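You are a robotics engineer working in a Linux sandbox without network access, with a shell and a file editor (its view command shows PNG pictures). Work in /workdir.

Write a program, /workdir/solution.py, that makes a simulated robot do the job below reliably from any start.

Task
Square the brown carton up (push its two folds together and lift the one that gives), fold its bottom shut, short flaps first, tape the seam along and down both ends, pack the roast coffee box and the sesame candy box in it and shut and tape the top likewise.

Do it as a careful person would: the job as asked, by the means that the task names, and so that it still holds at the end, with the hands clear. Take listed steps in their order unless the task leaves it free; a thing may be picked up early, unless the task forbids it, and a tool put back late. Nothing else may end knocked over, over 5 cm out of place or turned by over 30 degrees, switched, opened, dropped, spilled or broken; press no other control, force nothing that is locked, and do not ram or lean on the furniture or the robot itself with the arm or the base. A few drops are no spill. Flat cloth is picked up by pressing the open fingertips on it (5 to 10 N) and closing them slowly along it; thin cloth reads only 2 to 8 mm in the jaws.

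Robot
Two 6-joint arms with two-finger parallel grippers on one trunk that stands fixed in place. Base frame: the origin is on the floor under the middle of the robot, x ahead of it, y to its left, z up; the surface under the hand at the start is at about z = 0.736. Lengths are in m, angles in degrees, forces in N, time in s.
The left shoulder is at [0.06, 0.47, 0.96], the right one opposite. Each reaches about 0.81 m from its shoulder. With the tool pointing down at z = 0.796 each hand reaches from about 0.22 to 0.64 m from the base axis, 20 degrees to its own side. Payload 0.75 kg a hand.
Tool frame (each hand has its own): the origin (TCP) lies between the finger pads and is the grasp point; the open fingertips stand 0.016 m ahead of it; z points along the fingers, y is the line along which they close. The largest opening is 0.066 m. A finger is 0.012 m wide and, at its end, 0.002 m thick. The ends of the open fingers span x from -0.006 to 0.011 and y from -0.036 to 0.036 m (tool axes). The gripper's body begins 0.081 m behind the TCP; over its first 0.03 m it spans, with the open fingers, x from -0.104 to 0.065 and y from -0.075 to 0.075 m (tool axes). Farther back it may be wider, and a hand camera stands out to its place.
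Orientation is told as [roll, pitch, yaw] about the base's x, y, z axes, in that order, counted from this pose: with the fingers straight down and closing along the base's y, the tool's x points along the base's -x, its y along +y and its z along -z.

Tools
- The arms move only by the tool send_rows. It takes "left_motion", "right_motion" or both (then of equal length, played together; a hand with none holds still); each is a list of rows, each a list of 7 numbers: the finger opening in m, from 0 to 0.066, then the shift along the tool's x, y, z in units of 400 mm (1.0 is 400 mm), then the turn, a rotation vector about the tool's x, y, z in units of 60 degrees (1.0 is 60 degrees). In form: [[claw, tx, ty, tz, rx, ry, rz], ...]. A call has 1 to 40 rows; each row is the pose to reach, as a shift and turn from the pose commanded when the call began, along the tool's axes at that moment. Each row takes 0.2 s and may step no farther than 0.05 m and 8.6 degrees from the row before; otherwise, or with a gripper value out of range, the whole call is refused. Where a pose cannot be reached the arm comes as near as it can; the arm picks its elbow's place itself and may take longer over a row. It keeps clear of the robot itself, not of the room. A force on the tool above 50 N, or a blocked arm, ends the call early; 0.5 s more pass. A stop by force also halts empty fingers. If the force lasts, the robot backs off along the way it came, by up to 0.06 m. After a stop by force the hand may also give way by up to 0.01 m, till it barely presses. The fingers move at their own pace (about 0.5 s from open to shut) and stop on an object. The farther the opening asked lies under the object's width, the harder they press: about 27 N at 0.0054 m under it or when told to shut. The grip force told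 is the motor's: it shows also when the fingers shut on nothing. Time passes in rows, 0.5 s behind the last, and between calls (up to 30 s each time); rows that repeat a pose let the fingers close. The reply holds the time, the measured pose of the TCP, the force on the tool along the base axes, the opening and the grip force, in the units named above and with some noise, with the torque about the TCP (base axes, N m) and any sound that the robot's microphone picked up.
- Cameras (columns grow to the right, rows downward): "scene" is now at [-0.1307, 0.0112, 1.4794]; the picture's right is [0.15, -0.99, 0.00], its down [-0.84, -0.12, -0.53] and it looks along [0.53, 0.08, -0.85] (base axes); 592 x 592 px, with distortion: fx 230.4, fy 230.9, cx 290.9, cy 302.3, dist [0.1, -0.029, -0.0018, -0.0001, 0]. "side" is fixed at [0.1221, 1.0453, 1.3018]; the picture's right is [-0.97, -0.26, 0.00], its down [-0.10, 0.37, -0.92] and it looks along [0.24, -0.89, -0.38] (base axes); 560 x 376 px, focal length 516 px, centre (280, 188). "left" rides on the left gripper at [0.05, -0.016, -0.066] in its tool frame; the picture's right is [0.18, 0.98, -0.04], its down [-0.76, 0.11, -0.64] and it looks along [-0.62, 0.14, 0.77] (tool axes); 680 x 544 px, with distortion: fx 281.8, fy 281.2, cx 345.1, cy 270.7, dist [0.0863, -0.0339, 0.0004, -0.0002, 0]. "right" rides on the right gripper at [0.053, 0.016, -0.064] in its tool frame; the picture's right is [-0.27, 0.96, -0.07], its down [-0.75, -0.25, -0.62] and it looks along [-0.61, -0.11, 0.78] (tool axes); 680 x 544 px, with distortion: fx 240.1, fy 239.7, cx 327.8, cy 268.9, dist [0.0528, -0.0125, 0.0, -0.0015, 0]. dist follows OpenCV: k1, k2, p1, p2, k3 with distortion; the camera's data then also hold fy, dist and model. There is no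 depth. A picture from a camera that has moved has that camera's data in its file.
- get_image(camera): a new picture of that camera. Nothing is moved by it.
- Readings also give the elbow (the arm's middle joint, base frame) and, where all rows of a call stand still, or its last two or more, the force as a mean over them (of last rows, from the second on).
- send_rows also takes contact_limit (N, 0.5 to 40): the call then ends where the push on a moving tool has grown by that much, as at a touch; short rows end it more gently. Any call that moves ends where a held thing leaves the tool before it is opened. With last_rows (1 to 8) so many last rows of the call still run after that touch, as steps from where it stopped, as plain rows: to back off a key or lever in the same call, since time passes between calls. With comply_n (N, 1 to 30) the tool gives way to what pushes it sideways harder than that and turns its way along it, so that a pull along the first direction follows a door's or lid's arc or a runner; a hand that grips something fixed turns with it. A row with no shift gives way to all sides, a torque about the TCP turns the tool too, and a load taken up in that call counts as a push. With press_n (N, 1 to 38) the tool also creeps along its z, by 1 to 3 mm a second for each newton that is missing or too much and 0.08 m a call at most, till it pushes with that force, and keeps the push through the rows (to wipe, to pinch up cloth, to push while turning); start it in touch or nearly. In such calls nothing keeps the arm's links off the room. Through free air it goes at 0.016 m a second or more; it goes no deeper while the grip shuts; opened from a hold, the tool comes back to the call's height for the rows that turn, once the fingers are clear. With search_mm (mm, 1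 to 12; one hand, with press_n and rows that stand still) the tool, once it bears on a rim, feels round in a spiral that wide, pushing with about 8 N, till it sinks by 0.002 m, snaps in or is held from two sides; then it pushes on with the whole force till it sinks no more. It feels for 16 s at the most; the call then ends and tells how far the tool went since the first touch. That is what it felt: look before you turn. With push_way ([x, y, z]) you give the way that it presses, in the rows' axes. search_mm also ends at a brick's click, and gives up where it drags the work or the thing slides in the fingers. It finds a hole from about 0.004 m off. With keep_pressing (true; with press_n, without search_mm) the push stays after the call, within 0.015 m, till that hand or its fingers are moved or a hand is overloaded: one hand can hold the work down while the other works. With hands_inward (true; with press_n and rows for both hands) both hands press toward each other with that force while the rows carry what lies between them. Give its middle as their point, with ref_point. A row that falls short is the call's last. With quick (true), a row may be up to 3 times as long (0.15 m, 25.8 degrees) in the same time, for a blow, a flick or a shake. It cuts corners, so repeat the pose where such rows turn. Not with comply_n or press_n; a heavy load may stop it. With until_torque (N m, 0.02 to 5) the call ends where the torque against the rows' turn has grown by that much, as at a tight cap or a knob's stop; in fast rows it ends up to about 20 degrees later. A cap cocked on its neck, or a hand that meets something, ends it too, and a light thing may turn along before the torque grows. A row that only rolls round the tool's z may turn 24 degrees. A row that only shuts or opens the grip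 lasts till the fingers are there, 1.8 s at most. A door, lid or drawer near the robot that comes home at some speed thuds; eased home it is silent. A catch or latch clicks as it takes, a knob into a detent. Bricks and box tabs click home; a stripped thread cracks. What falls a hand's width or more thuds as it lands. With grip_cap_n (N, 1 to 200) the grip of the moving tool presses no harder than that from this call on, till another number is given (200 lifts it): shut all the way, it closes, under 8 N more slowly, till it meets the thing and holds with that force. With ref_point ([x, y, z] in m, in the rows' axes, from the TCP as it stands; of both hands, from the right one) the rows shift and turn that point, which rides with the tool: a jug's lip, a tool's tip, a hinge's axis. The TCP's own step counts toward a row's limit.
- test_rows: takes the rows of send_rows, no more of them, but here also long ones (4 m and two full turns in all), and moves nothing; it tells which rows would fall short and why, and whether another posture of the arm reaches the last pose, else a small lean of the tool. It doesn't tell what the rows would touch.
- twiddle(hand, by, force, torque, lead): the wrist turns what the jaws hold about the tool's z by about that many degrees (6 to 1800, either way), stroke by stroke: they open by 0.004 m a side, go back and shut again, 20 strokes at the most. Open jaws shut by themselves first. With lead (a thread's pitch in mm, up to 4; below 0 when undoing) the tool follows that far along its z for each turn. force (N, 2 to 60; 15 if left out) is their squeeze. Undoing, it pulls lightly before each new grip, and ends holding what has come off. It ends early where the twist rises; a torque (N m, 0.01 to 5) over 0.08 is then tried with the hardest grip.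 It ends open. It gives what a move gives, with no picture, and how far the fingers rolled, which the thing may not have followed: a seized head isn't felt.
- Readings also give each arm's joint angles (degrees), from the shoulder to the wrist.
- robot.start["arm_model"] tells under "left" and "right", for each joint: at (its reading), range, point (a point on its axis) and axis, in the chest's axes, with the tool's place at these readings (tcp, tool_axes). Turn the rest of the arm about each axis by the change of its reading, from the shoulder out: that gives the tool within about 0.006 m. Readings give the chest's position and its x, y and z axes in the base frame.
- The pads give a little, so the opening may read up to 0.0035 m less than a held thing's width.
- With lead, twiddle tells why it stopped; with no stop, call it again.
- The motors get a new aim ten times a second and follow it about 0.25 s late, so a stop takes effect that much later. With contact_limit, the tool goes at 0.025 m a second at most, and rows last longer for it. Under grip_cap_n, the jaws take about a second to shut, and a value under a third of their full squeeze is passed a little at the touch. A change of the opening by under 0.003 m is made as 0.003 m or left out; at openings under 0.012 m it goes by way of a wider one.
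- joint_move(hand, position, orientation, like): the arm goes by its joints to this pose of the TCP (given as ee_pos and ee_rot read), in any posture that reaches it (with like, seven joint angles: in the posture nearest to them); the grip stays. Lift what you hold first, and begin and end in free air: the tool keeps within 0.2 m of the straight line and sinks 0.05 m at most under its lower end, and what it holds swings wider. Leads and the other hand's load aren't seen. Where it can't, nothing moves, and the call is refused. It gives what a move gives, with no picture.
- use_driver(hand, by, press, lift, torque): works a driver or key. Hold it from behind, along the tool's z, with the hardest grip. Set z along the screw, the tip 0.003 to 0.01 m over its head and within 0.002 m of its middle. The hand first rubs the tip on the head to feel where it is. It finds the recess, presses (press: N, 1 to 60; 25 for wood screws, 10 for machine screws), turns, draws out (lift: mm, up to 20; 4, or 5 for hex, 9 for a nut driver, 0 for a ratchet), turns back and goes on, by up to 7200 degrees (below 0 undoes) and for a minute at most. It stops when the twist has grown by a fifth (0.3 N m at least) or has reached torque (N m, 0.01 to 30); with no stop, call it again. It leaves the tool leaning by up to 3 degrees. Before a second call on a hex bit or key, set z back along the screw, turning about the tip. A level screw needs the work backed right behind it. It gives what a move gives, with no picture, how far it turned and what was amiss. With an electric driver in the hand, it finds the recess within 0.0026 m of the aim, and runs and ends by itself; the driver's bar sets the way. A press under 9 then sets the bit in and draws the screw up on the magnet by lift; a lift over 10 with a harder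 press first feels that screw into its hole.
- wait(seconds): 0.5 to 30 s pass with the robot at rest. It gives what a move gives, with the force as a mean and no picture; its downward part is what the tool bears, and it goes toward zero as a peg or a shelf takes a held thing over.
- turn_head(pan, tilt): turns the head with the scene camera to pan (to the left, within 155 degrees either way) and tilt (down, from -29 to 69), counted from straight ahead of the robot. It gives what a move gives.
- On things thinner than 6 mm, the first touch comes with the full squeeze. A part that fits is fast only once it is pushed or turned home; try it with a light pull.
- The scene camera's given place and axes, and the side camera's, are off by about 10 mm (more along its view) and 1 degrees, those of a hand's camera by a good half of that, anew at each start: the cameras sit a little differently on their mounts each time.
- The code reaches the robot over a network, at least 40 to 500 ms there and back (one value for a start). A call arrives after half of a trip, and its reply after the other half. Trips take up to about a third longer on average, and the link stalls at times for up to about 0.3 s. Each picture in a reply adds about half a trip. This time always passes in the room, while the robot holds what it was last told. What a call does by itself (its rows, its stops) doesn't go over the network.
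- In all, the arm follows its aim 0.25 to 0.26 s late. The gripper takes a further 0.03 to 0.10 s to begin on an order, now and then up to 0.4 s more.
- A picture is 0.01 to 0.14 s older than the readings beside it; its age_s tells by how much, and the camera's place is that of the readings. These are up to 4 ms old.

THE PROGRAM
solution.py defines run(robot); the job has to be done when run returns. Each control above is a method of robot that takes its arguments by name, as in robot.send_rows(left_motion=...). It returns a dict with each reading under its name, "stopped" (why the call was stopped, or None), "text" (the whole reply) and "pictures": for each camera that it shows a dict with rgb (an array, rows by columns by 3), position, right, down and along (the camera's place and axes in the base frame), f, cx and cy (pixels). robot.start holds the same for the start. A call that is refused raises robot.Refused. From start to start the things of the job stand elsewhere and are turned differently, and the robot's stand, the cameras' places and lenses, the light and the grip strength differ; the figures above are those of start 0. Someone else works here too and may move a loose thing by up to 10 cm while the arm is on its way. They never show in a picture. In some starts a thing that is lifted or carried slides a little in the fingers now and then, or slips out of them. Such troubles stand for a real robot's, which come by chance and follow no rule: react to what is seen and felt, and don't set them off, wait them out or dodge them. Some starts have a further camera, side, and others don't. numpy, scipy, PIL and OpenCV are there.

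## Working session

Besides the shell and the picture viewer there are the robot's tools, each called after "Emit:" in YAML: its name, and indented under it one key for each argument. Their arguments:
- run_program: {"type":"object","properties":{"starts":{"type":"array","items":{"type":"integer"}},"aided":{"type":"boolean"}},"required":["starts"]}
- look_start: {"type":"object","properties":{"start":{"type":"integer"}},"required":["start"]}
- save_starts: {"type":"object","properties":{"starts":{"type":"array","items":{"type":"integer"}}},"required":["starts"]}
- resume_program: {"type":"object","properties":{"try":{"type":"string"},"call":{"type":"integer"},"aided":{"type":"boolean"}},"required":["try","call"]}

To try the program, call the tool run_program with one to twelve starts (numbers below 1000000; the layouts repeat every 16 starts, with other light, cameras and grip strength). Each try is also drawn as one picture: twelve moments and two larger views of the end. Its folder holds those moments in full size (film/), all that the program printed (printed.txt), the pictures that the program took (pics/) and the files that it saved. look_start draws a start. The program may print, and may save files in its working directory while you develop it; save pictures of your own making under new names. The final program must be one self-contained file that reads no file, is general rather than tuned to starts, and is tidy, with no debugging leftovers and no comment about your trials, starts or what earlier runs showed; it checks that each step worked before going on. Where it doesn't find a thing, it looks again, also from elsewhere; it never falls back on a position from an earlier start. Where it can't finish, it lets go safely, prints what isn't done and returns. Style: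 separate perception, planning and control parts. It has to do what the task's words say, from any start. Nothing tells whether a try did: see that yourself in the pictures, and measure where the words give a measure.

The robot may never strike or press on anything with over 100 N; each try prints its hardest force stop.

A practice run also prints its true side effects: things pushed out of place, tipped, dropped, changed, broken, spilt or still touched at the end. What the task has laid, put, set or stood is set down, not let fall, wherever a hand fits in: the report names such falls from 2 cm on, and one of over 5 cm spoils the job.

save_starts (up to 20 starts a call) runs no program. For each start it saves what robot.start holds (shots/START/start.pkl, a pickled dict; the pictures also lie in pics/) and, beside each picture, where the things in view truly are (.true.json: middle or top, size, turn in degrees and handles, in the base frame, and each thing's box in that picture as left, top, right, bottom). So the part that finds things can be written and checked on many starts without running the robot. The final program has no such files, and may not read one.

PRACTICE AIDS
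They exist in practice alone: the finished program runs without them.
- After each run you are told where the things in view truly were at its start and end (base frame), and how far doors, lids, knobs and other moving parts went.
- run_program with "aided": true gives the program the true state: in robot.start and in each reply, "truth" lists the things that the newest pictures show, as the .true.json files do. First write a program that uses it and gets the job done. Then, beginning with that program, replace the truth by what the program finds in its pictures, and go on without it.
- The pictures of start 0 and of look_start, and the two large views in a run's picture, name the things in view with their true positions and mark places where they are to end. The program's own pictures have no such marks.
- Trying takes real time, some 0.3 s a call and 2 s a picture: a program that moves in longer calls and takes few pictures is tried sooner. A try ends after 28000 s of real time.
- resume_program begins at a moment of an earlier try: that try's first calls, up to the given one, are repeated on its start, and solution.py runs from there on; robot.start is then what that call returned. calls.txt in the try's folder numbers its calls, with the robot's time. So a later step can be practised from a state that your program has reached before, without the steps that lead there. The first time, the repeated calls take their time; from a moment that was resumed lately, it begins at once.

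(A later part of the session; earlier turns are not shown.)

```bash
cd /workdir && cat src/a_geometry.py src/b_shapes.py
```

```text
import re
from contextlib import suppress
from copy import copy
from dataclasses import dataclass, replace
from itertools import product, takewhile

import cv2
import numpy as np
from scipy.ndimage import gaussian_filter1d, map_coordinates
from scipy.optimize import least_squares
from scipy.spatial.transform import Rotation

# ----------------------------------------------------------------------------
# Geometry: poses are 4x4 matrices, lengths in metres, angles in degrees
# ----------------------------------------------------------------------------

X, Y, Z = np.eye(3)
HANDS = ("left", "right")
TOOL_DOWN = np.diag([-1.0, 1.0, -1.0])


def sin(angle):
    return np.sin(np.radians(angle))


def cos(angle):
    return np.cos(np.radians(angle))


def atan2(y, x):
    return np.degrees(np.arctan2(y, x))


def acos(value):
    return np.degrees(np.arccos(np.clip(value, -1.0, 1.0)))


def wrap(angle, period=360.0):
    return (angle + period / 2) % period - period / 2


def norm(vector):
    return np.linalg.norm(vector, axis=-1)


def unit(vector):
    vector = np.asarray(vector, float)
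    return vector / np.maximum(norm(vector)[..., None], 1e-12)


def pose(position=(0, 0, 0), axes=np.eye(3)):
    matrix = np.eye(4)
    matrix[:3, :3] = axes
    matrix[:3, 3] = position
    return matrix


def shift(x=0.0, y=0.0, z=0.0):
    return pose((x, y, z))


def turn_x(angle):
    c, s = cos(angle), sin(angle)
    return np.array([[1, 0, 0, 0], [0, c, -s, 0], [0, s, c, 0], [0, 0, 0, 1.0]])


def turn_y(angle):
    c, s = cos(angle), sin(angle)
    return np.array([[c, 0, s, 0], [0, 1, 0, 0], [-s, 0, c, 0], [0, 0, 0, 1.0]])


def turn_z(angle):
    c, s = cos(angle), sin(angle)
    return np.array([[c, -s, 0, 0], [s, c, 0, 0], [0, 0, 1, 0], [0, 0, 0, 1.0]])


def twist(values):
    """The pose of a shift (first three values) and a rotation vector (last three)."""
    return pose(values[:3], cv2.Rodrigues(np.radians(np.asarray(values[3:6], float)))[0])


def inverse(matrix):
    axes = matrix[:3, :3].T
    return pose(-axes @ matrix[:3, 3], axes)


def apply(matrix, points):
    return np.asarray(points, float) @ matrix[:3, :3].T + matrix[:3, 3]


def frame(position, z, x=None, y=None):
    """The pose with this z axis whose x (or y) axis is nearest to the given one."""
    z = unit(z)
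    if x is None:
        x = unit(np.cross(y, z))
    y = unit(np.cross(z, x))
    return pose(position, np.c_[np.cross(y, z), y, z])


def rotation_between(a, b):
    """The rotation vector, in world axes, that turns pose a into pose b."""
    return Rotation.from_matrix(b[:3, :3] @ a[:3, :3].T).as_rotvec(degrees=True)


def blend(a, b, share):
    axes = twist(np.r_[0, 0, 0, rotation_between(a, b) * share])[:3, :3] @ a[:3, :3]
    return pose(a[:3, 3] + share * (b[:3, 3] - a[:3, 3]), axes)


def heading(matrix):
    return atan2(matrix[1, 0], matrix[0, 0])


def read_pose(position, angles):
    return pose(position, Rotation.from_euler("xyz", angles, degrees=True).as_matrix() @ TOOL_DOWN)


def told_angles(matrix):
    return Rotation.from_matrix(matrix[:3, :3] @ TOOL_DOWN).as_euler("xyz", degrees=True)


def told_camera(picture):
    u, _, v = np.linalg.svd(np.c_[picture["right"], picture["down"], picture["along"]])
    return pose(picture["position"], u @ v)


class Failure(Exception):
    """A step of the job could not be done."""


class Stopped(Failure):
    """The robot ended a move early."""


class FellShort(Stopped):
    """An arm could not follow its rows."""


# ----------------------------------------------------------------------------
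# Arm model
# ----------------------------------------------------------------------------

class Kinematics:
    """Six-joint arm with a spherical wrist and a camera, with the link lengths that the robot tells."""

    FLANGE = pose(axes=[[0, 0, 1], [0, 1, 0], [-1, 0, 0]])

    def __init__(self, hand, start):
        model = start["arm_model"][hand]
        points = np.array(model["point"])
        self.sign = np.sign(model["axis"][0][2])
        self.shoulder = points[1] + np.round(start["chest position"], 3)
        self.limits = np.delete(np.array(model["range"]), 2, axis=0)
        upper = points[3] - points[1]
        self.upper = norm(upper)
        self.crank = atan2(upper @ np.cross(model["axis"][1], Z), upper[2]) - model["at"][1]
        self.fore = norm(points[5] - points[3])
        self.hand = norm(model["tcp"] - points[5])
        self.mount = inverse(read_pose(start[hand + "_ee_pos"], start[hand + "_ee_rot"])) @ told_camera(start["pictures"][hand])
        self.trunk, self.offsets = np.eye(4), np.zeros(6)

    def corrected(self, trunk, offsets, mount_error):
        other = copy(self)
        other.trunk, other.offsets, other.mount = trunk, offsets, self.mount @ twist(mount_error)
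        return other

    def links(self, q):
        """Frames at the shoulder, the elbow, the wrist (before and after its bend) and the tool."""
        q = q + self.offsets
        shoulder = self.trunk @ pose(self.shoulder) @ turn_z(self.sign * q[0]) @ turn_y(q[1] + self.crank - 90)
        elbow = shoulder @ shift(self.upper) @ turn_y(q[2] - self.crank)
        wrist = elbow @ shift(self.fore) @ turn_x(self.sign * q[3])
        bent = wrist @ turn_y(q[4])
        return shoulder, elbow, wrist, bent, bent @ shift(self.hand) @ turn_x(self.sign * q[5]) @ self.FLANGE

    def tool(self, q):
        return self.links(q)[4]

    def camera(self, q):
        return self.tool(q) @ self.mount

    def margin(self, q):
        """How far the joints are from the ends of their ranges."""
        return min((q - self.limits[:, 0]).min(), (self.limits[:, 1] - q).min())

    def postures(self, tool):
        """Both sets of joint angles for a tool pose, whatever their ranges; none if it is too far."""
        tool = inverse(self.trunk) @ tool
        wrist = tool[:3, 3] - tool[:3, 2] * self.hand - self.shoulder
        span = norm(wrist)
        if span > self.upper + self.fore - 0.002:
            return []
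        waist = atan2(wrist[1], wrist[0])
        lift = acos((self.upper ** 2 + span ** 2 - self.fore ** 2) / (2 * self.upper * span))
        knee = acos((self.upper ** 2 + self.fore ** 2 - span ** 2) / (2 * self.upper * self.fore))
        shoulder = 90 - atan2(wrist[2], norm(wrist[:2])) - lift - self.crank
        elbow = 180 - knee + self.crank
        m = (turn_z(waist) @ turn_y(shoulder + elbow - 90)).T @ tool @ self.FLANGE.T
        roll, bend, spin = atan2(m[1, 0], -m[2, 0]), acos(m[0, 0]), atan2(m[0, 1], m[0, 2])
        return [wrap(np.array([self.sign * waist, shoulder, elbow, self.sign * (roll + flip),
                               bend * cos(flip), self.sign * (spin + flip)]) - self.offsets) for flip in (0, 180)]

    def nearest(self, tool, near):
        return min(self.postures(tool), key=lambda q: np.abs(wrap(q - near)).sum(), default=None)

    def solve(self, tool, near):
        """The joint angles for a tool pose that follow on from given ones, or None."""
        q = self.nearest(tool, near)
        return q if q is not None and self.margin(q) > 1 and np.abs(q - near).max() < 180 else None

    def joint_axes(self, links):
        shoulder, elbow, wrist, bent, _ = links
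        axes = np.array([self.sign * Z, shoulder[:3, 1], shoulder[:3, 1],
                         self.sign * elbow[:3, 0], wrist[:3, 1], self.sign * bent[:3, 0]])
        return axes, np.array([link[:3, 3] for link in (shoulder, shoulder, elbow, wrist, wrist, wrist)])

    def jacobian(self, q):
        links = self.links(q)
        axes, origins = self.joint_axes(links)
        return np.c_[np.cross(axes, links[4][:3, 3] - origins), axes].T

    def weight_torques(self, q):
        links = self.links(q)
        axes, origins = self.joint_axes(links)
        torques = np.zeros(6)
        for joints, mass, middle in ((2, 0.79, apply(links[0], (0.227, 0, 0))),
                                     (3, 0.73, apply(links[1], (0.187, 0, 0))),
                                     (5, 0.72, apply(links[4], (-0.008, 0, -0.1)))):
            lever = np.cross(middle - origins[:joints], -9.81 * mass * Z)
            torques[:joints] += (lever * axes[:joints]).sum(axis=1)
        return torques


# ----------------------------------------------------------------------------
# Shapes: a thing is a list of convex solids, each given by its vertices
# ----------------------------------------------------------------------------

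LENGTH, WIDTH, CARD = 0.22, 0.15, 0.004
LONG_HINGE, SHORT_HINGE, FLAP = 0.0505, 0.0465, 0.077
HALF_TUBE = LONG_HINGE + FLAP
HALF_SHUT = LONG_HINGE + CARD / 2
END = LENGTH / 2 + CARD
SIDE = WIDTH / 2 + CARD

BOX_SIZES = {"sesame candy box": (0.111, 0.050, 0.040), "roast coffee box": (0.121, 0.052, 0.060)}

ROLLER, ROLLER_RADIUS = np.array([0.1405, -0.0515, 0.0315]), 0.0122
ROLL, ROLL_RADIUS, HUB_RADIUS = np.array([0.0355, 0.009, 0.0315]), 0.054, 0.0365
TAPE_WIDTH = 0.048
GUN_HOLD, GUN_MIDDLE, GUN_WEIGHT = np.array([-0.044, -0.017, 0.022]), np.array([0.005, 0, 0.027]), 4.1

DECK_EDGE, DECK_TOP = 0.18, 0.833
BENCH_HEIGHT, WORK_DEPTH = 0.74, 0.66
FINGER_SPHERES, HAND_SPHERES = 8, 16


def cuboid(low, high):
    return np.array([(x, y, z) for x in (low[0], high[0]) for y in (low[1], high[1]) for z in (low[2], high[2])])


def cylinder(middle, radius, height, sides=24):
    angles = np.arange(sides) * 360 / sides
    ring = np.c_[radius * cos(angles), radius * sin(angles), np.zeros(sides)] + middle
    return np.r_[ring - Z * height / 2, ring + Z * height / 2]


def placed(values):
    """The pose of (x, y, z, heading)."""
    return shift(*values[:3]) @ turn_z(values[3])


def nudged(matrix, change):
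    """A pose shifted, and turned about its own origin, along the room's axes."""
    return pose(matrix[:3, 3] + change[:3], twist(change)[:3, :3] @ matrix[:3, :3])


@dataclass
class Carton:
    """The opened carton round its middle. Flap angles go near, far, right, left and count inward."""

    middle: np.ndarray
    corner: float = 90.0
    upper: tuple = (0, 0, 0, 0)
    lower: float = 0.0

    @classmethod
    def lying(cls, base, corner):
        """On a long wall; base is on the bench under that wall's centre."""
        return cls(base @ shift(WIDTH / 2 * cos(corner), 0, CARD + WIDTH / 2 * sin(corner)) @ turn_x(90), corner)

    @property
    def rim(self):
        return self.middle @ shift(z=LONG_HINGE)

    def end_wall(self, end):
        return self.middle @ shift(end * LENGTH / 2) @ turn_z(self.corner - 90) @ shift(end * CARD / 2)

    def shape(self):
        across = WIDTH / 2 * np.array([cos(self.corner), sin(self.corner), 0])
        walls = ((-LENGTH / 2 * X, self.corner - 90, WIDTH / 2, SHORT_HINGE), (LENGTH / 2 * X, self.corner + 90, WIDTH / 2, SHORT_HINGE),
                 (-across, 90, LENGTH / 2, LONG_HINGE), (across, -90, LENGTH / 2, LONG_HINGE))
        solids = []
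        for (centre, inward, half, hinge), upper in zip(walls, self.upper):
            wall = self.middle @ shift(*centre) @ turn_z(inward) @ shift(-CARD / 2)
            solids.append(apply(wall, cuboid((-CARD / 2, -half, -hinge), (CARD / 2, half, hinge))))
            for way, angle in ((1, upper), (-1, self.lower)):
                flap = cuboid((-CARD / 2, 0.002 - half, 0), (CARD / 2, half - 0.002, way * FLAP))
                solids.append(apply(wall @ shift(z=way * hinge) @ turn_y(way * angle), flap))
        return solids

    def changed(self, change):
        """Shifted (three values), turned (three), sheared (one) and with its upper flaps bent (four)."""
        return Carton(nudged(self.middle, change), self.corner + change[6], tuple(self.upper + change[7:]), self.lower)

    def resting(self, height):
        return replace(self, middle=shift(z=height - np.vstack(self.shape())[:, 2].min()) @ self.middle)


@dataclass
class Box:
    name: str
    base: np.ndarray
    size: np.ndarray

    def shape(self):
        return [apply(self.base, cuboid(self.size * (-0.5, -0.5, 0), self.size * (0.5, 0.5, 1)))]

    def changed(self, change):
        """Shifted (three values), turned (three), scaled (one) and stretched (three)."""
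        return Box(self.name, nudged(self.base, change), self.size * (1 + change[6]) + change[7:])


def flat_top(along):
    """Height of the flat carton's upper face."""
    return 2 * CARD + np.minimum(along + LENGTH / 2, WIDTH) * sin(2)


def flat_shape(base):
    """The upper face of the flat carton, and the long flaps that show from under its short ones."""
    left, crease, right = -LENGTH / 2 - 0.0006, WIDTH - LENGTH / 2, WIDTH + LENGTH / 2 + 0.0006
    plates = ((left, crease, LONG_HINGE), (crease, right, LONG_HINGE),
              (left + 0.0036, crease, SHORT_HINGE + FLAP), (crease, right - 0.0036, HALF_TUBE - 0.0003))
    upper = [[(x, y, flat_top(x)) for x in (a, b) for y in (-half, half)] for a, b, half in plates]
    lower = [(x, y, CARD) for x in (left + 0.004, crease) for y in (0.001 - HALF_TUBE, HALF_TUBE - 0.001)]
    return [apply(base, plate) for plate in upper + [lower]]


def flat_bulk(base):
    return [apply(base, cuboid((-LENGTH / 2, -HALF_TUBE, 0), (LENGTH / 2 + WIDTH, HALF_TUBE, 0.014)))]


def gun_shape(base):
    """The coloured parts of the tape gun, which lies on its side: handle, hub, roll, roller and the tape between."""
    handle = np.vstack([cuboid((-0.154, -0.0277, 0.012) + bevel, (-0.023, -0.0063, 0.0466) - bevel)
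                        for bevel in 0.0035 * (1 - np.eye(3))])
    roll, roller = cylinder(ROLL, ROLL_RADIUS, TAPE_WIDTH), cylinder(ROLLER, ROLLER_RADIUS, TAPE_WIDTH, 12)
    hub = cylinder(ROLL + 0.025 * Z, HUB_RADIUS, 0.001)
    return [apply(base, part) for part in (handle, hub, roll, roller, np.r_[roller[[7, 19]], roll[[1, 25]]])]


def about_hold(change):
    """A change of the gun's pose, made about the place where its handle is held."""
    return shift(*GUN_HOLD) @ change @ shift(*-GUN_HOLD)


def gun_bulk(base):
    return [apply(base, cuboid((-0.155, -0.03, 0), (-0.015, -0.005, 0.046))),
            apply(base, cuboid((-0.017, -0.05, 0), (0.095, 0.066, 0.058))),
            apply(base, cuboid((0.07, -0.066, 0), (0.155, 0.02, 0.058)))]


def arm_spheres(links, gap):
    """Spheres (x, y, z, radius) that enclose an arm; the hand's come first."""
    shoulder, elbow, wrist, _, tool = links
    hand = [(0.002, side * (gap / 2 + out), z, radius) for side in (-1, 1)
            for out, z, radius in ((0.001, 0.010, 0.007), (0.005, -0.005, 0.013), (0.011, -0.025, 0.022), (0.016, -0.05, 0.029))]
    hand += [(0, y, -0.085, 0.03) for y in (-0.055, -0.02, 0.02, 0.055)]
    hand += [(0.055, 0, -0.078, 0.03), (-0.084, 0, -0.113, 0.038), (-0.01, 0, -0.125, 0.038), (0, 0, -0.165, 0.04)]
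    hand = np.array(hand)
    spheres = [np.c_[apply(tool, hand[:, :3]), hand[:, 3]]]
    for start, end in ((wrist, elbow), (elbow, shoulder)):
        spheres.append(np.c_[np.linspace(start[:3, 3], end[:3, 3], 7, endpoint=False), np.full(7, 0.048)])
    return np.vstack(spheres)
```

```bash
cd /workdir && cat src/c_vision.py src/d_calibration.py
```

```text
# ----------------------------------------------------------------------------
# Perception: pictures, and fitting shapes to the warm-coloured things in them
# ----------------------------------------------------------------------------

def sample(image, pixels, outside=0.0):
    return map_coordinates(image, [pixels[..., 1], pixels[..., 0]], order=1, cval=outside, output=np.float32)


class View:
    """An undistorted picture, with its colours balanced so that the bench is (1, 1, 1)."""

    def __init__(self, picture, camera, white=None):
        self.camera = camera
        self.focal = np.array([picture["f"], picture.get("fy", picture["f"])])
        self.centre = np.array([picture["cx"], picture["cy"]])
        lens = np.eye(3)
        lens[:2] = np.c_[np.diag(self.focal), self.centre]
        raw = cv2.undistort(np.asarray(picture["rgb"], np.float32), lens, np.array(picture.get("dist", np.zeros(5)), float))
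        self.white = self.bench_colour(raw, white)
        self.rgb = raw / self.white.astype(np.float32)
        self.tint = self.rgb[..., 0] - self.rgb[..., 2]
        red, green, blue = cv2.split(cv2.GaussianBlur(self.rgb, (0, 0), 0.8) + 0.02)
        self.warmth = np.log(red / blue)
        self.hue = (red - green) / np.maximum(red - blue, 0.02)
        self.warm = (red - blue > 0.19) & (self.warmth > 0.22)
        self.hidden = ((red < 0.38) & ~self.warm).astype(np.uint8)

    def bench_colour(self, raw, white):
        """The bench is the least warm of the large bright areas; a known cast helps to pick it out."""
        x, y = np.mgrid[0.3:0.7:0.01, -0.55:0.4:0.01]
        pixels = self.project(np.c_[x.ravel(), y.ravel(), np.full(x.size, BENCH_HEIGHT)])
        colours = np.stack([sample(raw[..., c], pixels) for c in range(3)], axis=1)
        colours = colours[colours.min(axis=1) > 30]
        if white is not None:
            colours = colours[np.ptp(np.log(colours / white), axis=1) < 0.12]
        if len(colours) < 20:
            return np.full(3, 170.0) if white is None else white
        colours = colours[colours.sum(axis=1) > 0.65 * np.percentile(colours.sum(axis=1), 85)]
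        warmth = colours[:, 0] / colours[:, 2]
        return np.median(colours[warmth <= 1.12 * np.percentile(warmth, 15)], axis=0)

    def project(self, points, camera=None):
        local = apply(inverse(self.camera if camera is None else camera), points)
        return local[..., :2] / np.maximum(local[..., 2:], 0.01) * self.focal + self.centre

    def hull(self, solid):
        return cv2.convexHull(np.round(self.project(solid).clip(-3000, 3000) * 8).astype(np.int32))

    def silhouette(self, solids, grow=0):
        mask = np.zeros(self.tint.shape, np.uint8)
        for solid in solids:
            if apply(inverse(self.camera), solid)[:, 2].min() > 0.01:
                cv2.fillConvexPoly(mask, self.hull(solid), 1, shift=3)
        return cv2.dilate(mask, np.ones((2 * grow + 1,) * 2, np.uint8)) if grow else mask

    def hide(self, spheres):
        """Marks where the robot's arms and its deck may stand in front of things."""
        behind_deck = self.camera[0, 3] < DECK_EDGE
        mask = self.silhouette([cuboid((0.1, -0.6, DECK_TOP), (DECK_EDGE + 0.03, 0.6, DECK_TOP))] * int(behind_deck))
        local = apply(inverse(self.camera), spheres[:, :3])
        for centre, point, radius in zip(self.project(spheres[:, :3]), local, spheres[:, 3]):
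            if point[2] > 0.15:
                cv2.circle(mask, (int(centre[0]), int(centre[1])), int(radius * self.focal[0] / point[2] + 1), 1, -1)
        self.hidden |= mask & ~self.warm

    def without(self, solids):
        """This view with other things taken for mere obstacles to it."""
        other, mask = copy(self), self.silhouette(solids, 1)
        other.hidden, other.warm = self.hidden | mask, self.warm & (mask == 0)
        return other

    def reds(self):
        """This view with nothing but red taken for warm."""
        other, redness = copy(self), self.rgb[..., 0] - 1.7 * self.rgb[..., 1]
        other.tint, other.warm = 1.5 * redness.clip(min=-0.04), redness > 0.1
        other.hidden = self.hidden & (self.rgb[..., 0] < 0.01)
        return other

    def creams(self):
        """This view with cream, which may be so bright that it looks white, taken for warm; from close by, fully so."""
        close = self.camera[2, 3] - BENCH_HEIGHT < 0.6
        other, green = copy(self), cv2.GaussianBlur(self.rgb[..., 1], (0, 0), 0.8)
        glare = np.maximum(1.5 * (green - 1.17), 10 * (green - 1.02).clip(0, 0.15) * self.warmth.clip(0, 0.1))
        other.tint = 2 * (self.warmth + glare).clip(-0.05, 0.22) if close else self.tint + glare
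        other.warm = (self.warmth + glare > 0.16) & (other.tint > 0.19) & (self.hidden == 0)
        return other

    def votes(self, wanted):
        """+1 where a thing may be, -1 where it cannot, 0 where the view is blocked."""
        return np.where(wanted, 1.0, self.hidden - 1.0).astype(np.float32)

    def cover(self, votes, solids):
        """The votes that a shape collects."""
        mask = self.silhouette(solids)
        x, y, w, h = cv2.boundingRect(mask)
        return float((votes[y:y + h, x:x + w] * mask[y:y + h, x:x + w]).sum())

    def outline(self, solids):
        """Points on the silhouette, as (vertex, vertex, share between them), and their outward normals."""
        first, second, share, normals, count = [], [], [], [], 0
        corners = [self.project(solid) for solid in solids]
        spacing = np.clip(np.ptp(np.vstack(corners), axis=0).max() / 45, 2, 8)
        for pixels in corners:
            ring = cv2.convexHull(pixels.astype(np.float32), returnPoints=False)[:, 0]
            for i, j in zip(ring, np.roll(ring, -1)):
                edge = pixels[j] - pixels[i]
                n = int(min(norm(edge), 1500) / spacing + 0.4)
                first += [count + i] * n
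                second += [count + j] * n
                share += [(k + 0.5) / n for k in range(n)]
                normals += [unit((edge[1], -edge[0]))] * n
            count += len(pixels)
        marks, normals = np.c_[first, second, share], np.reshape(normals, (-1, 2))
        outside = self.project(marked_points(solids, marks)) + 2.5 * normals
        free = sample(self.silhouette(solids), outside, outside=1.0) < 0.1
        return marks[free], normals[free]

    def edges(self, solids, reach):
        """Looks across the silhouette for the step from warm to grey; also tells how much of it is in view."""
        marks, normals = self.outline(solids)
        pixels = self.project(marked_points(solids, marks))
        steps = np.arange(-reach - 3, reach + 3.1, 0.5)
        line = pixels[:, None] + steps[:, None] * normals[:, None]
        sideways = (normals[:, ::-1] * (1, -1))[:, None]
        profile = sum(sample(self.tint, line + side * sideways) for side in (-1, 0, 1)) / 3
        fall = -gaussian_filter1d(profile, 1.6, axis=1, order=1, mode="nearest")
        possible = (np.roll(profile, -5, axis=1) < 0.15 + 0.3 * profile) & (np.abs(steps) <= reach)
        best = np.argmax(fall * possible * np.exp(-0.7 * (steps / reach) ** 2), axis=1)
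        rows = np.arange(len(best))
        before, peak, after = (fall[rows, np.clip(best + k, 0, len(steps) - 1)] for k in (-1, 0, 1))
        offset = steps[best] + 0.25 * ((after - before) / np.maximum(2 * peak - before - after, 1e-6)).clip(-2, 2)
        found = pixels + offset[:, None] * normals
        in_view = sample(self.hidden, pixels + 2.5 * normals, outside=1.0) < 0.3
        good = possible[rows, best] & (peak > 0.014) & (np.abs(offset) < reach)
        for out in (2.0, 3.5):
            good &= sample(self.hidden, found + out * normals, outside=1.0) < 0.3
        return Edges(marks[good], normals[good], found[good], int((in_view | good).sum()))


def marked_points(solids, marks):
    vertices = np.vstack(solids)
    share = marks[:, 2:]
    return vertices[marks[:, 0].astype(int)] * (1 - share) + vertices[marks[:, 1].astype(int)] * share


@dataclass
class Edges:
    marks: np.ndarray
    normals: np.ndarray
    pixels: np.ndarray
    in_view: int

    def misfit(self, view, solids, camera=None):
        return ((view.project(marked_points(solids, self.marks), camera) - self.pixels) * self.normals).sum(axis=1)


@dataclass
class Fit:
    values: np.ndarray
    support: float
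    points: int

    @property
    def good(self):
        return self.support > 0.5 and self.points >= 12


def soften(misfit, scale):
    """Residuals whose squares grow only slowly for outliers."""
    return np.sign(misfit) * np.sqrt(np.log1p((misfit / scale) ** 2))


def settle(views, shape, guess, steps, wanted=lambda view: view.warm):
    """Coarse search for the values with which a shape covers most of the wanted colour."""
    votes = [view.votes(wanted(view)) for view in views]

    def score(values):
        solids = shape(values)
        return sum(view.cover(its_votes, solids) for view, its_votes in zip(views, votes))

    values, steps = np.array(guess, float), np.array(steps, float)
    best, random = score(values), np.random.default_rng(0)
    for scale in (1, 0.5, 0.25, 0.12):
        moves = np.r_[np.diag(steps)[steps > 0], 0.7 * steps * random.normal(size=(4, len(steps)))] * scale
        for _ in range(4):
            before = best
            for move in np.r_[moves, -moves]:
                best, values = max((best, values), (score(values + move), values + move), key=lambda pair: pair[0])
            if best == before:
                break
    return values


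def fit(views, shape, guess, spread, reach=6.0, settled=False):
    """Fits a shape's silhouette to the edges in the first view, then in all; values with no spread stay fixed."""
    guess, spread = np.array(guess, float), np.array(spread, float)
    basis = np.diag(spread)[spread > 0]
    state = np.zeros(len(basis))
    rounds = [[reach], [0.7 * reach], [3.0], [2.0]]
    if len(views) > 1:
        rounds = [[reach] + [30.0] * (len(views) - 1)] if settled else rounds
        rounds += [[2.0] + [span] * (len(views) - 1) for span in (22.0, 12.0, 7.0, 4.0, 3.0)]
    for spans in rounds:
        edges = [view.edges(shape(guess + state @ basis), span) for view, span in zip(views, spans)]

        def misfits(state):
            solids = shape(guess + state @ basis)
            return np.concatenate([edge.misfit(view, solids) / span for view, edge, span in zip(views, edges, spans)])

        state = least_squares(lambda s: np.r_[soften(misfits(s), 1 / 3), s], state, max_nfev=12).x
    near = int((np.abs(misfits(state)) < 0.65).sum())
    return Fit(guess + state @ basis, near / max(sum(edge.in_view for edge in edges), 1), near)


class Plan:
    """A view of the bench from straight above."""

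    CELL = 0.005
    GRID = np.mgrid[0.1:0.9:CELL, -0.85:0.7:CELL]

    def __init__(self, view, height):
        self.pixels = view.project(np.dstack([*self.GRID, np.full(self.GRID[0].shape, height)]))

    def of(self, image):
        return sample(image.astype(np.float32), self.pixels)

    @classmethod
    def at(cls, image, points):
        cells = (np.asarray(points)[..., :2] - cls.GRID[:, 0, 0]) / cls.CELL
        return sample(image, np.atleast_2d(cells[..., ::-1]))

    def match(self, layers, headings, within=True):
        """The (x, y, heading) at which templates, given as functions of local x and y, score best."""
        dx, dy = np.mgrid[-50:51, -50:51] * self.CELL
        images = [(self.of(image), template) for image, template in layers]
        best = (-np.inf, None)
        for angle in headings:
            x, y = dx * cos(angle) + dy * sin(angle), dy * cos(angle) - dx * sin(angle)
            score = sum(cv2.filter2D(image, -1, template(x, y).astype(np.float32), borderType=cv2.BORDER_CONSTANT)
                        for image, template in images)
            score = np.where((self.GRID[0] < 0.74) & within, score, -np.inf)
            cell = np.unravel_index(np.argmax(score), score.shape)
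            if score[cell] > best[0]:
                best = (score[cell], (self.GRID[0][cell], self.GRID[1][cell], angle))
        return best[1]


def framed_rectangle(length, width, rim):
    """A template that wants its inside filled and its rim empty."""
    def template(x, y):
        out = np.maximum(np.abs(x) - length / 2, np.abs(y) - width / 2)
        return np.where(out < 0, 1.0, np.where(out < rim, -0.5, 0.0))
    return template


def card_pixels(view):
    return view.warm & (view.warmth < 1.15) & (view.hue > 0.3) & (view.hue < 0.7)


def slot_darkness(view, base):
    """How clearly the slots between short and long flaps show where this reading puts them."""
    x, y = np.meshgrid(WIDTH - LENGTH / 2 + np.arange(-0.016, 0.0161, 0.001), np.r_[-0.115:-0.06:0.004, 0.06:0.115:0.004])
    pixels = view.project(apply(base, np.dstack([x, y, flat_top(x)])))
    red = sample(view.rgb[..., 0], pixels)
    rows = (sample(view.warm.astype(np.uint8), pixels)[:, [0, -1]] > 0.5).all(axis=1)
    return (np.median(red, axis=1) - red.min(axis=1))[rows].mean() if rows.sum() > 5 else 0.0


def find_flat_carton(views, bench, height_spread=0.0, last=None):
    """The base of the flat carton, or None. Its slots, or its last known pose, tell which end is which."""
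    scene, template = views[0], framed_rectangle(LENGTH + WIDTH, 2 * HALF_TUBE, 0.03)
    x, y, angle = Plan(scene, bench + 0.01).match([(scene.votes(card_pixels(scene)), template)], range(-180, 0, 4))
    readings = [fit(views, lambda values: flat_shape(placed(values)), (x - WIDTH / 2 * cos(a), y - WIDTH / 2 * sin(a), bench, a),
                    (0.02, 0.02, height_spread, 5)) for a in (angle, angle + 180)]
    if last is None:
        best = max(readings, key=lambda reading: slot_darkness(scene, placed(reading.values)))
    else:
        best = max(readings, key=lambda reading: cos(reading.values[3] - heading(last)))
    return placed(best.values) if best.good else None


def fit_carton(views, guess, spread, bench):
    """How well the views bear out an opened carton that is sought close to a guess at first, then farther off; and that carton."""
    def carton(change):
        return guess.changed(change) if bench is None else guess.changed(change).resting(bench)

    def shape(change):
        return carton(change).shape()

    spread = np.array(spread, float)
    start = np.zeros(len(spread))
    results = [fit(views, shape, start, spread)]
    if results[0].support < 0.75:
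        results.append(fit(views, shape, settle(views[:1], shape, start, spread), spread))
    if max(result.support for result in results) < 0.65:
        votes, steps = views[0].votes(views[0].warm), np.linspace(-0.12, 0.12, 9)
        start = max((np.r_[x, y, 0, 0, 0, turn, np.zeros(5)] for x, y, turn in product(steps, steps, range(-60, 61, 20))),
                    key=lambda change: views[0].cover(votes, shape(change)))
        results.append(fit(views, shape, settle(views[:1], shape, start, spread), spread))
    best = max(results, key=lambda result: result.support)
    return best.support * best.good, carton(best.values)


def find_carton(views, guesses, spread, bench=None):
    """The opened carton near one of the guesses, or None; with the bench's height given, it rests on it."""
    support, carton = max((fit_carton(views, guess, spread, bench) for guess in guesses), key=lambda pair: pair[0])
    return carton if support else None


def find_gun(views, bench, last=None):
    """The base of the tape gun lying on the bench, or None; it is sought by its colours, and where it was last."""
    first = views[0]
    red = first.warm & (first.warmth > 0.6) & (first.hue > 0.7)
    orange = first.warm & (first.warmth > 1.0) & (first.hue < 0.62)

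    def radius(x, y):
        return np.hypot(x - ROLL[0], y - ROLL[1])

    def handle(x, y):
        return (np.abs(x + 0.088) < 0.065) & (np.abs(y + 0.0175) < 0.012)

    def shape(values):
        return gun_shape(placed(values))

    layers = [(first.votes(red), lambda x, y: (radius(x, y) < 0.033) | handle(x, y)),
              (first.votes(orange), lambda x, y: np.abs(radius(x, y) - 0.048) < 0.007)]
    x, y, angle = Plan(first, bench + 0.05).match(layers, range(-180, 180, 8))
    starts = [settle([first], shape, (x, y, bench, angle), (0.01, 0.01, 0, 5))]
    if last is not None:
        starts.append((*last[:2, 3], bench, heading(last)))
    best = max((fit(views, shape, start, (0.02, 0.02, 0, 5), 4) for start in starts), key=lambda result: result.good * result.points)
    return placed(best.values) if best.good else None


def find_held_gun(views, guess):
    """The base of the gun in the hand, where it may have slid and swung between the fingers, or None."""
    def base(change):
        return guess @ about_hold(twist(change))

    def shape(change):
        return gun_shape(base(change))[:2]

    views = [view.reds() for view in views]
    result = fit(views, shape, np.zeros(6), (0.005, 0.001, 0.002, 0.7, 5, 0.7), 4)
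    if not result.good:
        start = settle(views, shape, np.zeros(6), (0.008, 0, 0.004, 0, 6, 0))
        result = max(result, fit(views, shape, start, (0.008, 0.001, 0.004, 1, 6, 1), 4), key=lambda result: result.support)
    return base(result.values) if result.support > 0.4 else None


def taped_share(view, rim, points):
    """The share of these points on the carton's middle plane, as far as they show, that are warmer than the card beside them."""
    rows = [view.project(apply(rim @ shift(y=across), points)) for across in (-0.006, 0.006, -0.052, 0.052)]
    warmth, shown = (np.array([sample(image, row) for row in rows]) for image in (view.warmth, view.warm.astype(np.uint8)))
    middle, card = warmth[:2][shown[:2] > 0.9], warmth[2:][shown[2:] > 0.9]
    return np.mean(middle > np.median(card) + 0.22) if len(middle) and len(card) else 0.0


def box_colour(view, name):
    """How strongly each pixel shows the box's own colour: yellow for the candy, red for the coffee."""
    excess = view.tint * (2 * view.hue - 1)
    return np.clip((-excess if "candy" in name else excess) / 0.2, 0, 1) * (view.warm & (view.warmth > 0.5))


def fit_box(views, colour, guess):
    """How well the views bear a box out that lies near the guess and shows its colour, and that box."""
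    def shape(change):
        return guess.changed(change).shape()

    start = settle(views, shape, np.zeros(10), (0.01, 0.01, 0, 0, 0, 15, 0, 0, 0, 0))
    result = fit(views, shape, start, (0.02, 0.02, 0, 0, 0, 10, 0.025, 0.001, 0.0005, 0.0005), 4, settled=True)
    covered = views[0].silhouette(shape(result.values)) > views[0].hidden
    needed = 0.6 if guess.base[0, 3] < WORK_DEPTH else 0.85
    plausible = result.support > needed and result.points >= 18 and colour[covered].sum() > 0.12 * covered.sum()
    return result.support * plausible, guess.changed(result.values)


def find_box(views, room, name):
    """A box lying on the bench on one of its long faces, or None."""
    size, colour = np.array(BOX_SIZES[name]), box_colour(views[0], name)
    views = [view.creams() for view in views]
    plan = Plan(views[0], room.bench + size[2] / 2)
    layer = colour + 0.25 * views[0].warm - 0.15, framed_rectangle(size[0] + 0.02, size[1] + 0.03, 0.04)
    untried = (room.inside > 0) | (Plan.GRID[0] < 0.35)
    best, found = 0, None
    for _ in range(3):
        x, y, angle = plan.match([layer], range(0, 180, 15), untried)
        untried &= np.hypot(Plan.GRID[0] - x, Plan.GRID[1] - y) > 0.09
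        for order, odds in (([0, 1, 2], 1.0), ([0, 2, 1], 0.8)):
            support, box = fit_box(views, colour, Box(name, placed((x, y, room.bench, angle)), size[order]))
            if support * odds > best:
                best, found = support * odds, box
        if best > 0.88:
            break
    return found


def find_packed(view, carton, name):
    """How far along the carton its inside is yellower, for the candy, or redder, for the coffee, than card; or None."""
    along, across = np.mgrid[-0.105:0.105:0.002, -0.06:0.06:0.002]
    height = np.full(along.shape, 2 * CARD - HALF_SHUT + BOX_SIZES[name][2])
    pixels = view.project(apply(carton.middle, np.dstack([along, across, height])))
    shown = sample(view.hidden, pixels, outside=1.0) < 0.5
    if shown.sum() < 500:
        return None
    excess = sample(cv2.GaussianBlur(view.rgb, (0, 0), 0.8) @ np.array([1, -2, 1]), pixels)[shown]
    excess -= np.median(excess)
    coloured = excess < -0.13 if "candy" in name else excess > 0.15
    return np.mean(np.percentile(along[shown][coloured], (20, 80))) if coloured.mean() > 0.012 else None


def disc(radius):
    cells = 2 * int(radius / Plan.CELL) + 1
    return cv2.getStructuringElement(cv2.MORPH_ELLIPSE, (cells, cells))


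def distance_from(mask):
    """Each place's distance from a part of the plan, negative within it."""
    outside, inside = (cv2.distanceTransform(part.astype(np.uint8), cv2.DIST_L2, 5) for part in (~mask, mask))
    return (outside - inside) * Plan.CELL


def survey_bench(view, bench, things):
    """Two plans: how far each place is inside the bench's edge, and how far from things foreign to the job."""
    plan = Plan(view, bench)
    shade = np.log(cv2.GaussianBlur(view.rgb, (0, 0), 1.2) + 0.02)
    contrast = cv2.morphologyEx(shade, cv2.MORPH_GRADIENT, np.ones((3, 3), np.uint8)).max(axis=2)
    plain = (np.ptp(shade, axis=2) < 0.14) & (shade[..., 1] > -0.55) & (contrast < 0.06) & (view.hidden == 0)
    bare = plan.of(plain) > 0.5
    known = cv2.dilate(plan.of(view.silhouette(things)), disc(0.025)) > 0.5
    areas = cv2.connectedComponents(cv2.morphologyEx((bare | known).astype(np.uint8), cv2.MORPH_OPEN, disc(0.03)))[1]
    free = areas == np.argmax(np.bincount(areas[known & (areas > 0)], minlength=1))
    top = np.zeros(free.shape, np.uint8)
    cv2.fillConvexPoly(top, cv2.convexHull(cv2.findNonZero((free & ~known).astype(np.uint8))), 1)
    foreign = cv2.erode(top, disc(0.015)) & ~free & (plan.of(view.hidden) < 0.5)
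    foreign = cv2.morphologyEx(foreign, cv2.MORPH_OPEN, disc(0.02)) > 0
    return distance_from(top == 0), distance_from(foreign)


class Calibration:
    """Errors of the joint readings and the camera mounts, found from views of the flat carton."""

    ARM = np.r_[1.2, 0.5, 0.5, 2.5, 2.5, 2.5, [0.005] * 3, [0.6] * 3]
    SPREAD = np.r_[0.03, 0.03, 0.02, 5, 0.5, 0.5, 0.01, 0.01, 0.016, [1.2] * 3, ARM, ARM]

    def __init__(self, told, scene, base):
        self.told, self.told_scene, self.guess = told, scene, np.r_[base[:3, 3], heading(base)]
        self.adopt(np.zeros(len(self.SPREAD)))

    def adopt(self, state):
        self.state, values = state, state * self.SPREAD
        self.base = self.guess + values[:4]
        trunk = shift(z=BENCH_HEIGHT) @ turn_x(values[4]) @ turn_y(values[5]) @ shift(z=-BENCH_HEIGHT)
        self.scene = self.told_scene @ twist(values[6:12])
        self.arms = {hand: self.told[hand].corrected(trunk, part[:6], part[6:])
                     for hand, part in zip(HANDS, values[12:].reshape(2, 12))}

    def camera(self, name, q):
        return self.scene if name == "scene" else self.arms[name].camera(q)

    def first_edges(self, view):
        """The carton's edges in a view whose place is known only roughly."""
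        lever = norm(view.camera[:3, 3] - self.base[:3])
        pivot = view.camera @ shift(z=lever)

        def shape(error):
            return flat_shape(pivot @ twist(error) @ inverse(pivot) @ placed(self.base))

        error = settle([view], shape, np.zeros(6), (0.02, 0.02, 0.008, 0, 0, 3), card_pixels)
        result = fit([view], shape, error, (0.02, 0.02, 0.02, 4, 4, 4), reach=14)
        return view.edges(shape(result.values), 2.0) if result.good else None

    def solve(self, shots):
        """Fits all errors to the shots (camera name, joint angles, view); tells how well each agrees."""
        def misfits(state):
            self.adopt(state)
            solids = flat_shape(placed(self.base))
            return [edge.misfit(view, solids, self.camera(name, q)) for (name, q, view), edge in zip(shots, edges) if edge]

        edges = [self.first_edges(view) for _, _, view in shots]
        for scale, reach in ((30.0, None), (3.0, 4.0), (1.0, 2.0), (0.7, 2.0)):
            self.adopt(least_squares(lambda state: np.r_[soften(np.concatenate(misfits(state)), scale) * scale / 2, state],
                                     self.state, max_nfev=8).x)
            if reach:
                for name, q, view in shots:
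                    view.camera = self.camera(name, q)
                edges = [view.edges(flat_shape(placed(self.base)), reach) for _, _, view in shots]
        return np.array([(np.abs(misfit) < 1.3).sum() / max(edge.in_view, 1) for misfit, edge in zip(misfits(self.state), edges)])
```

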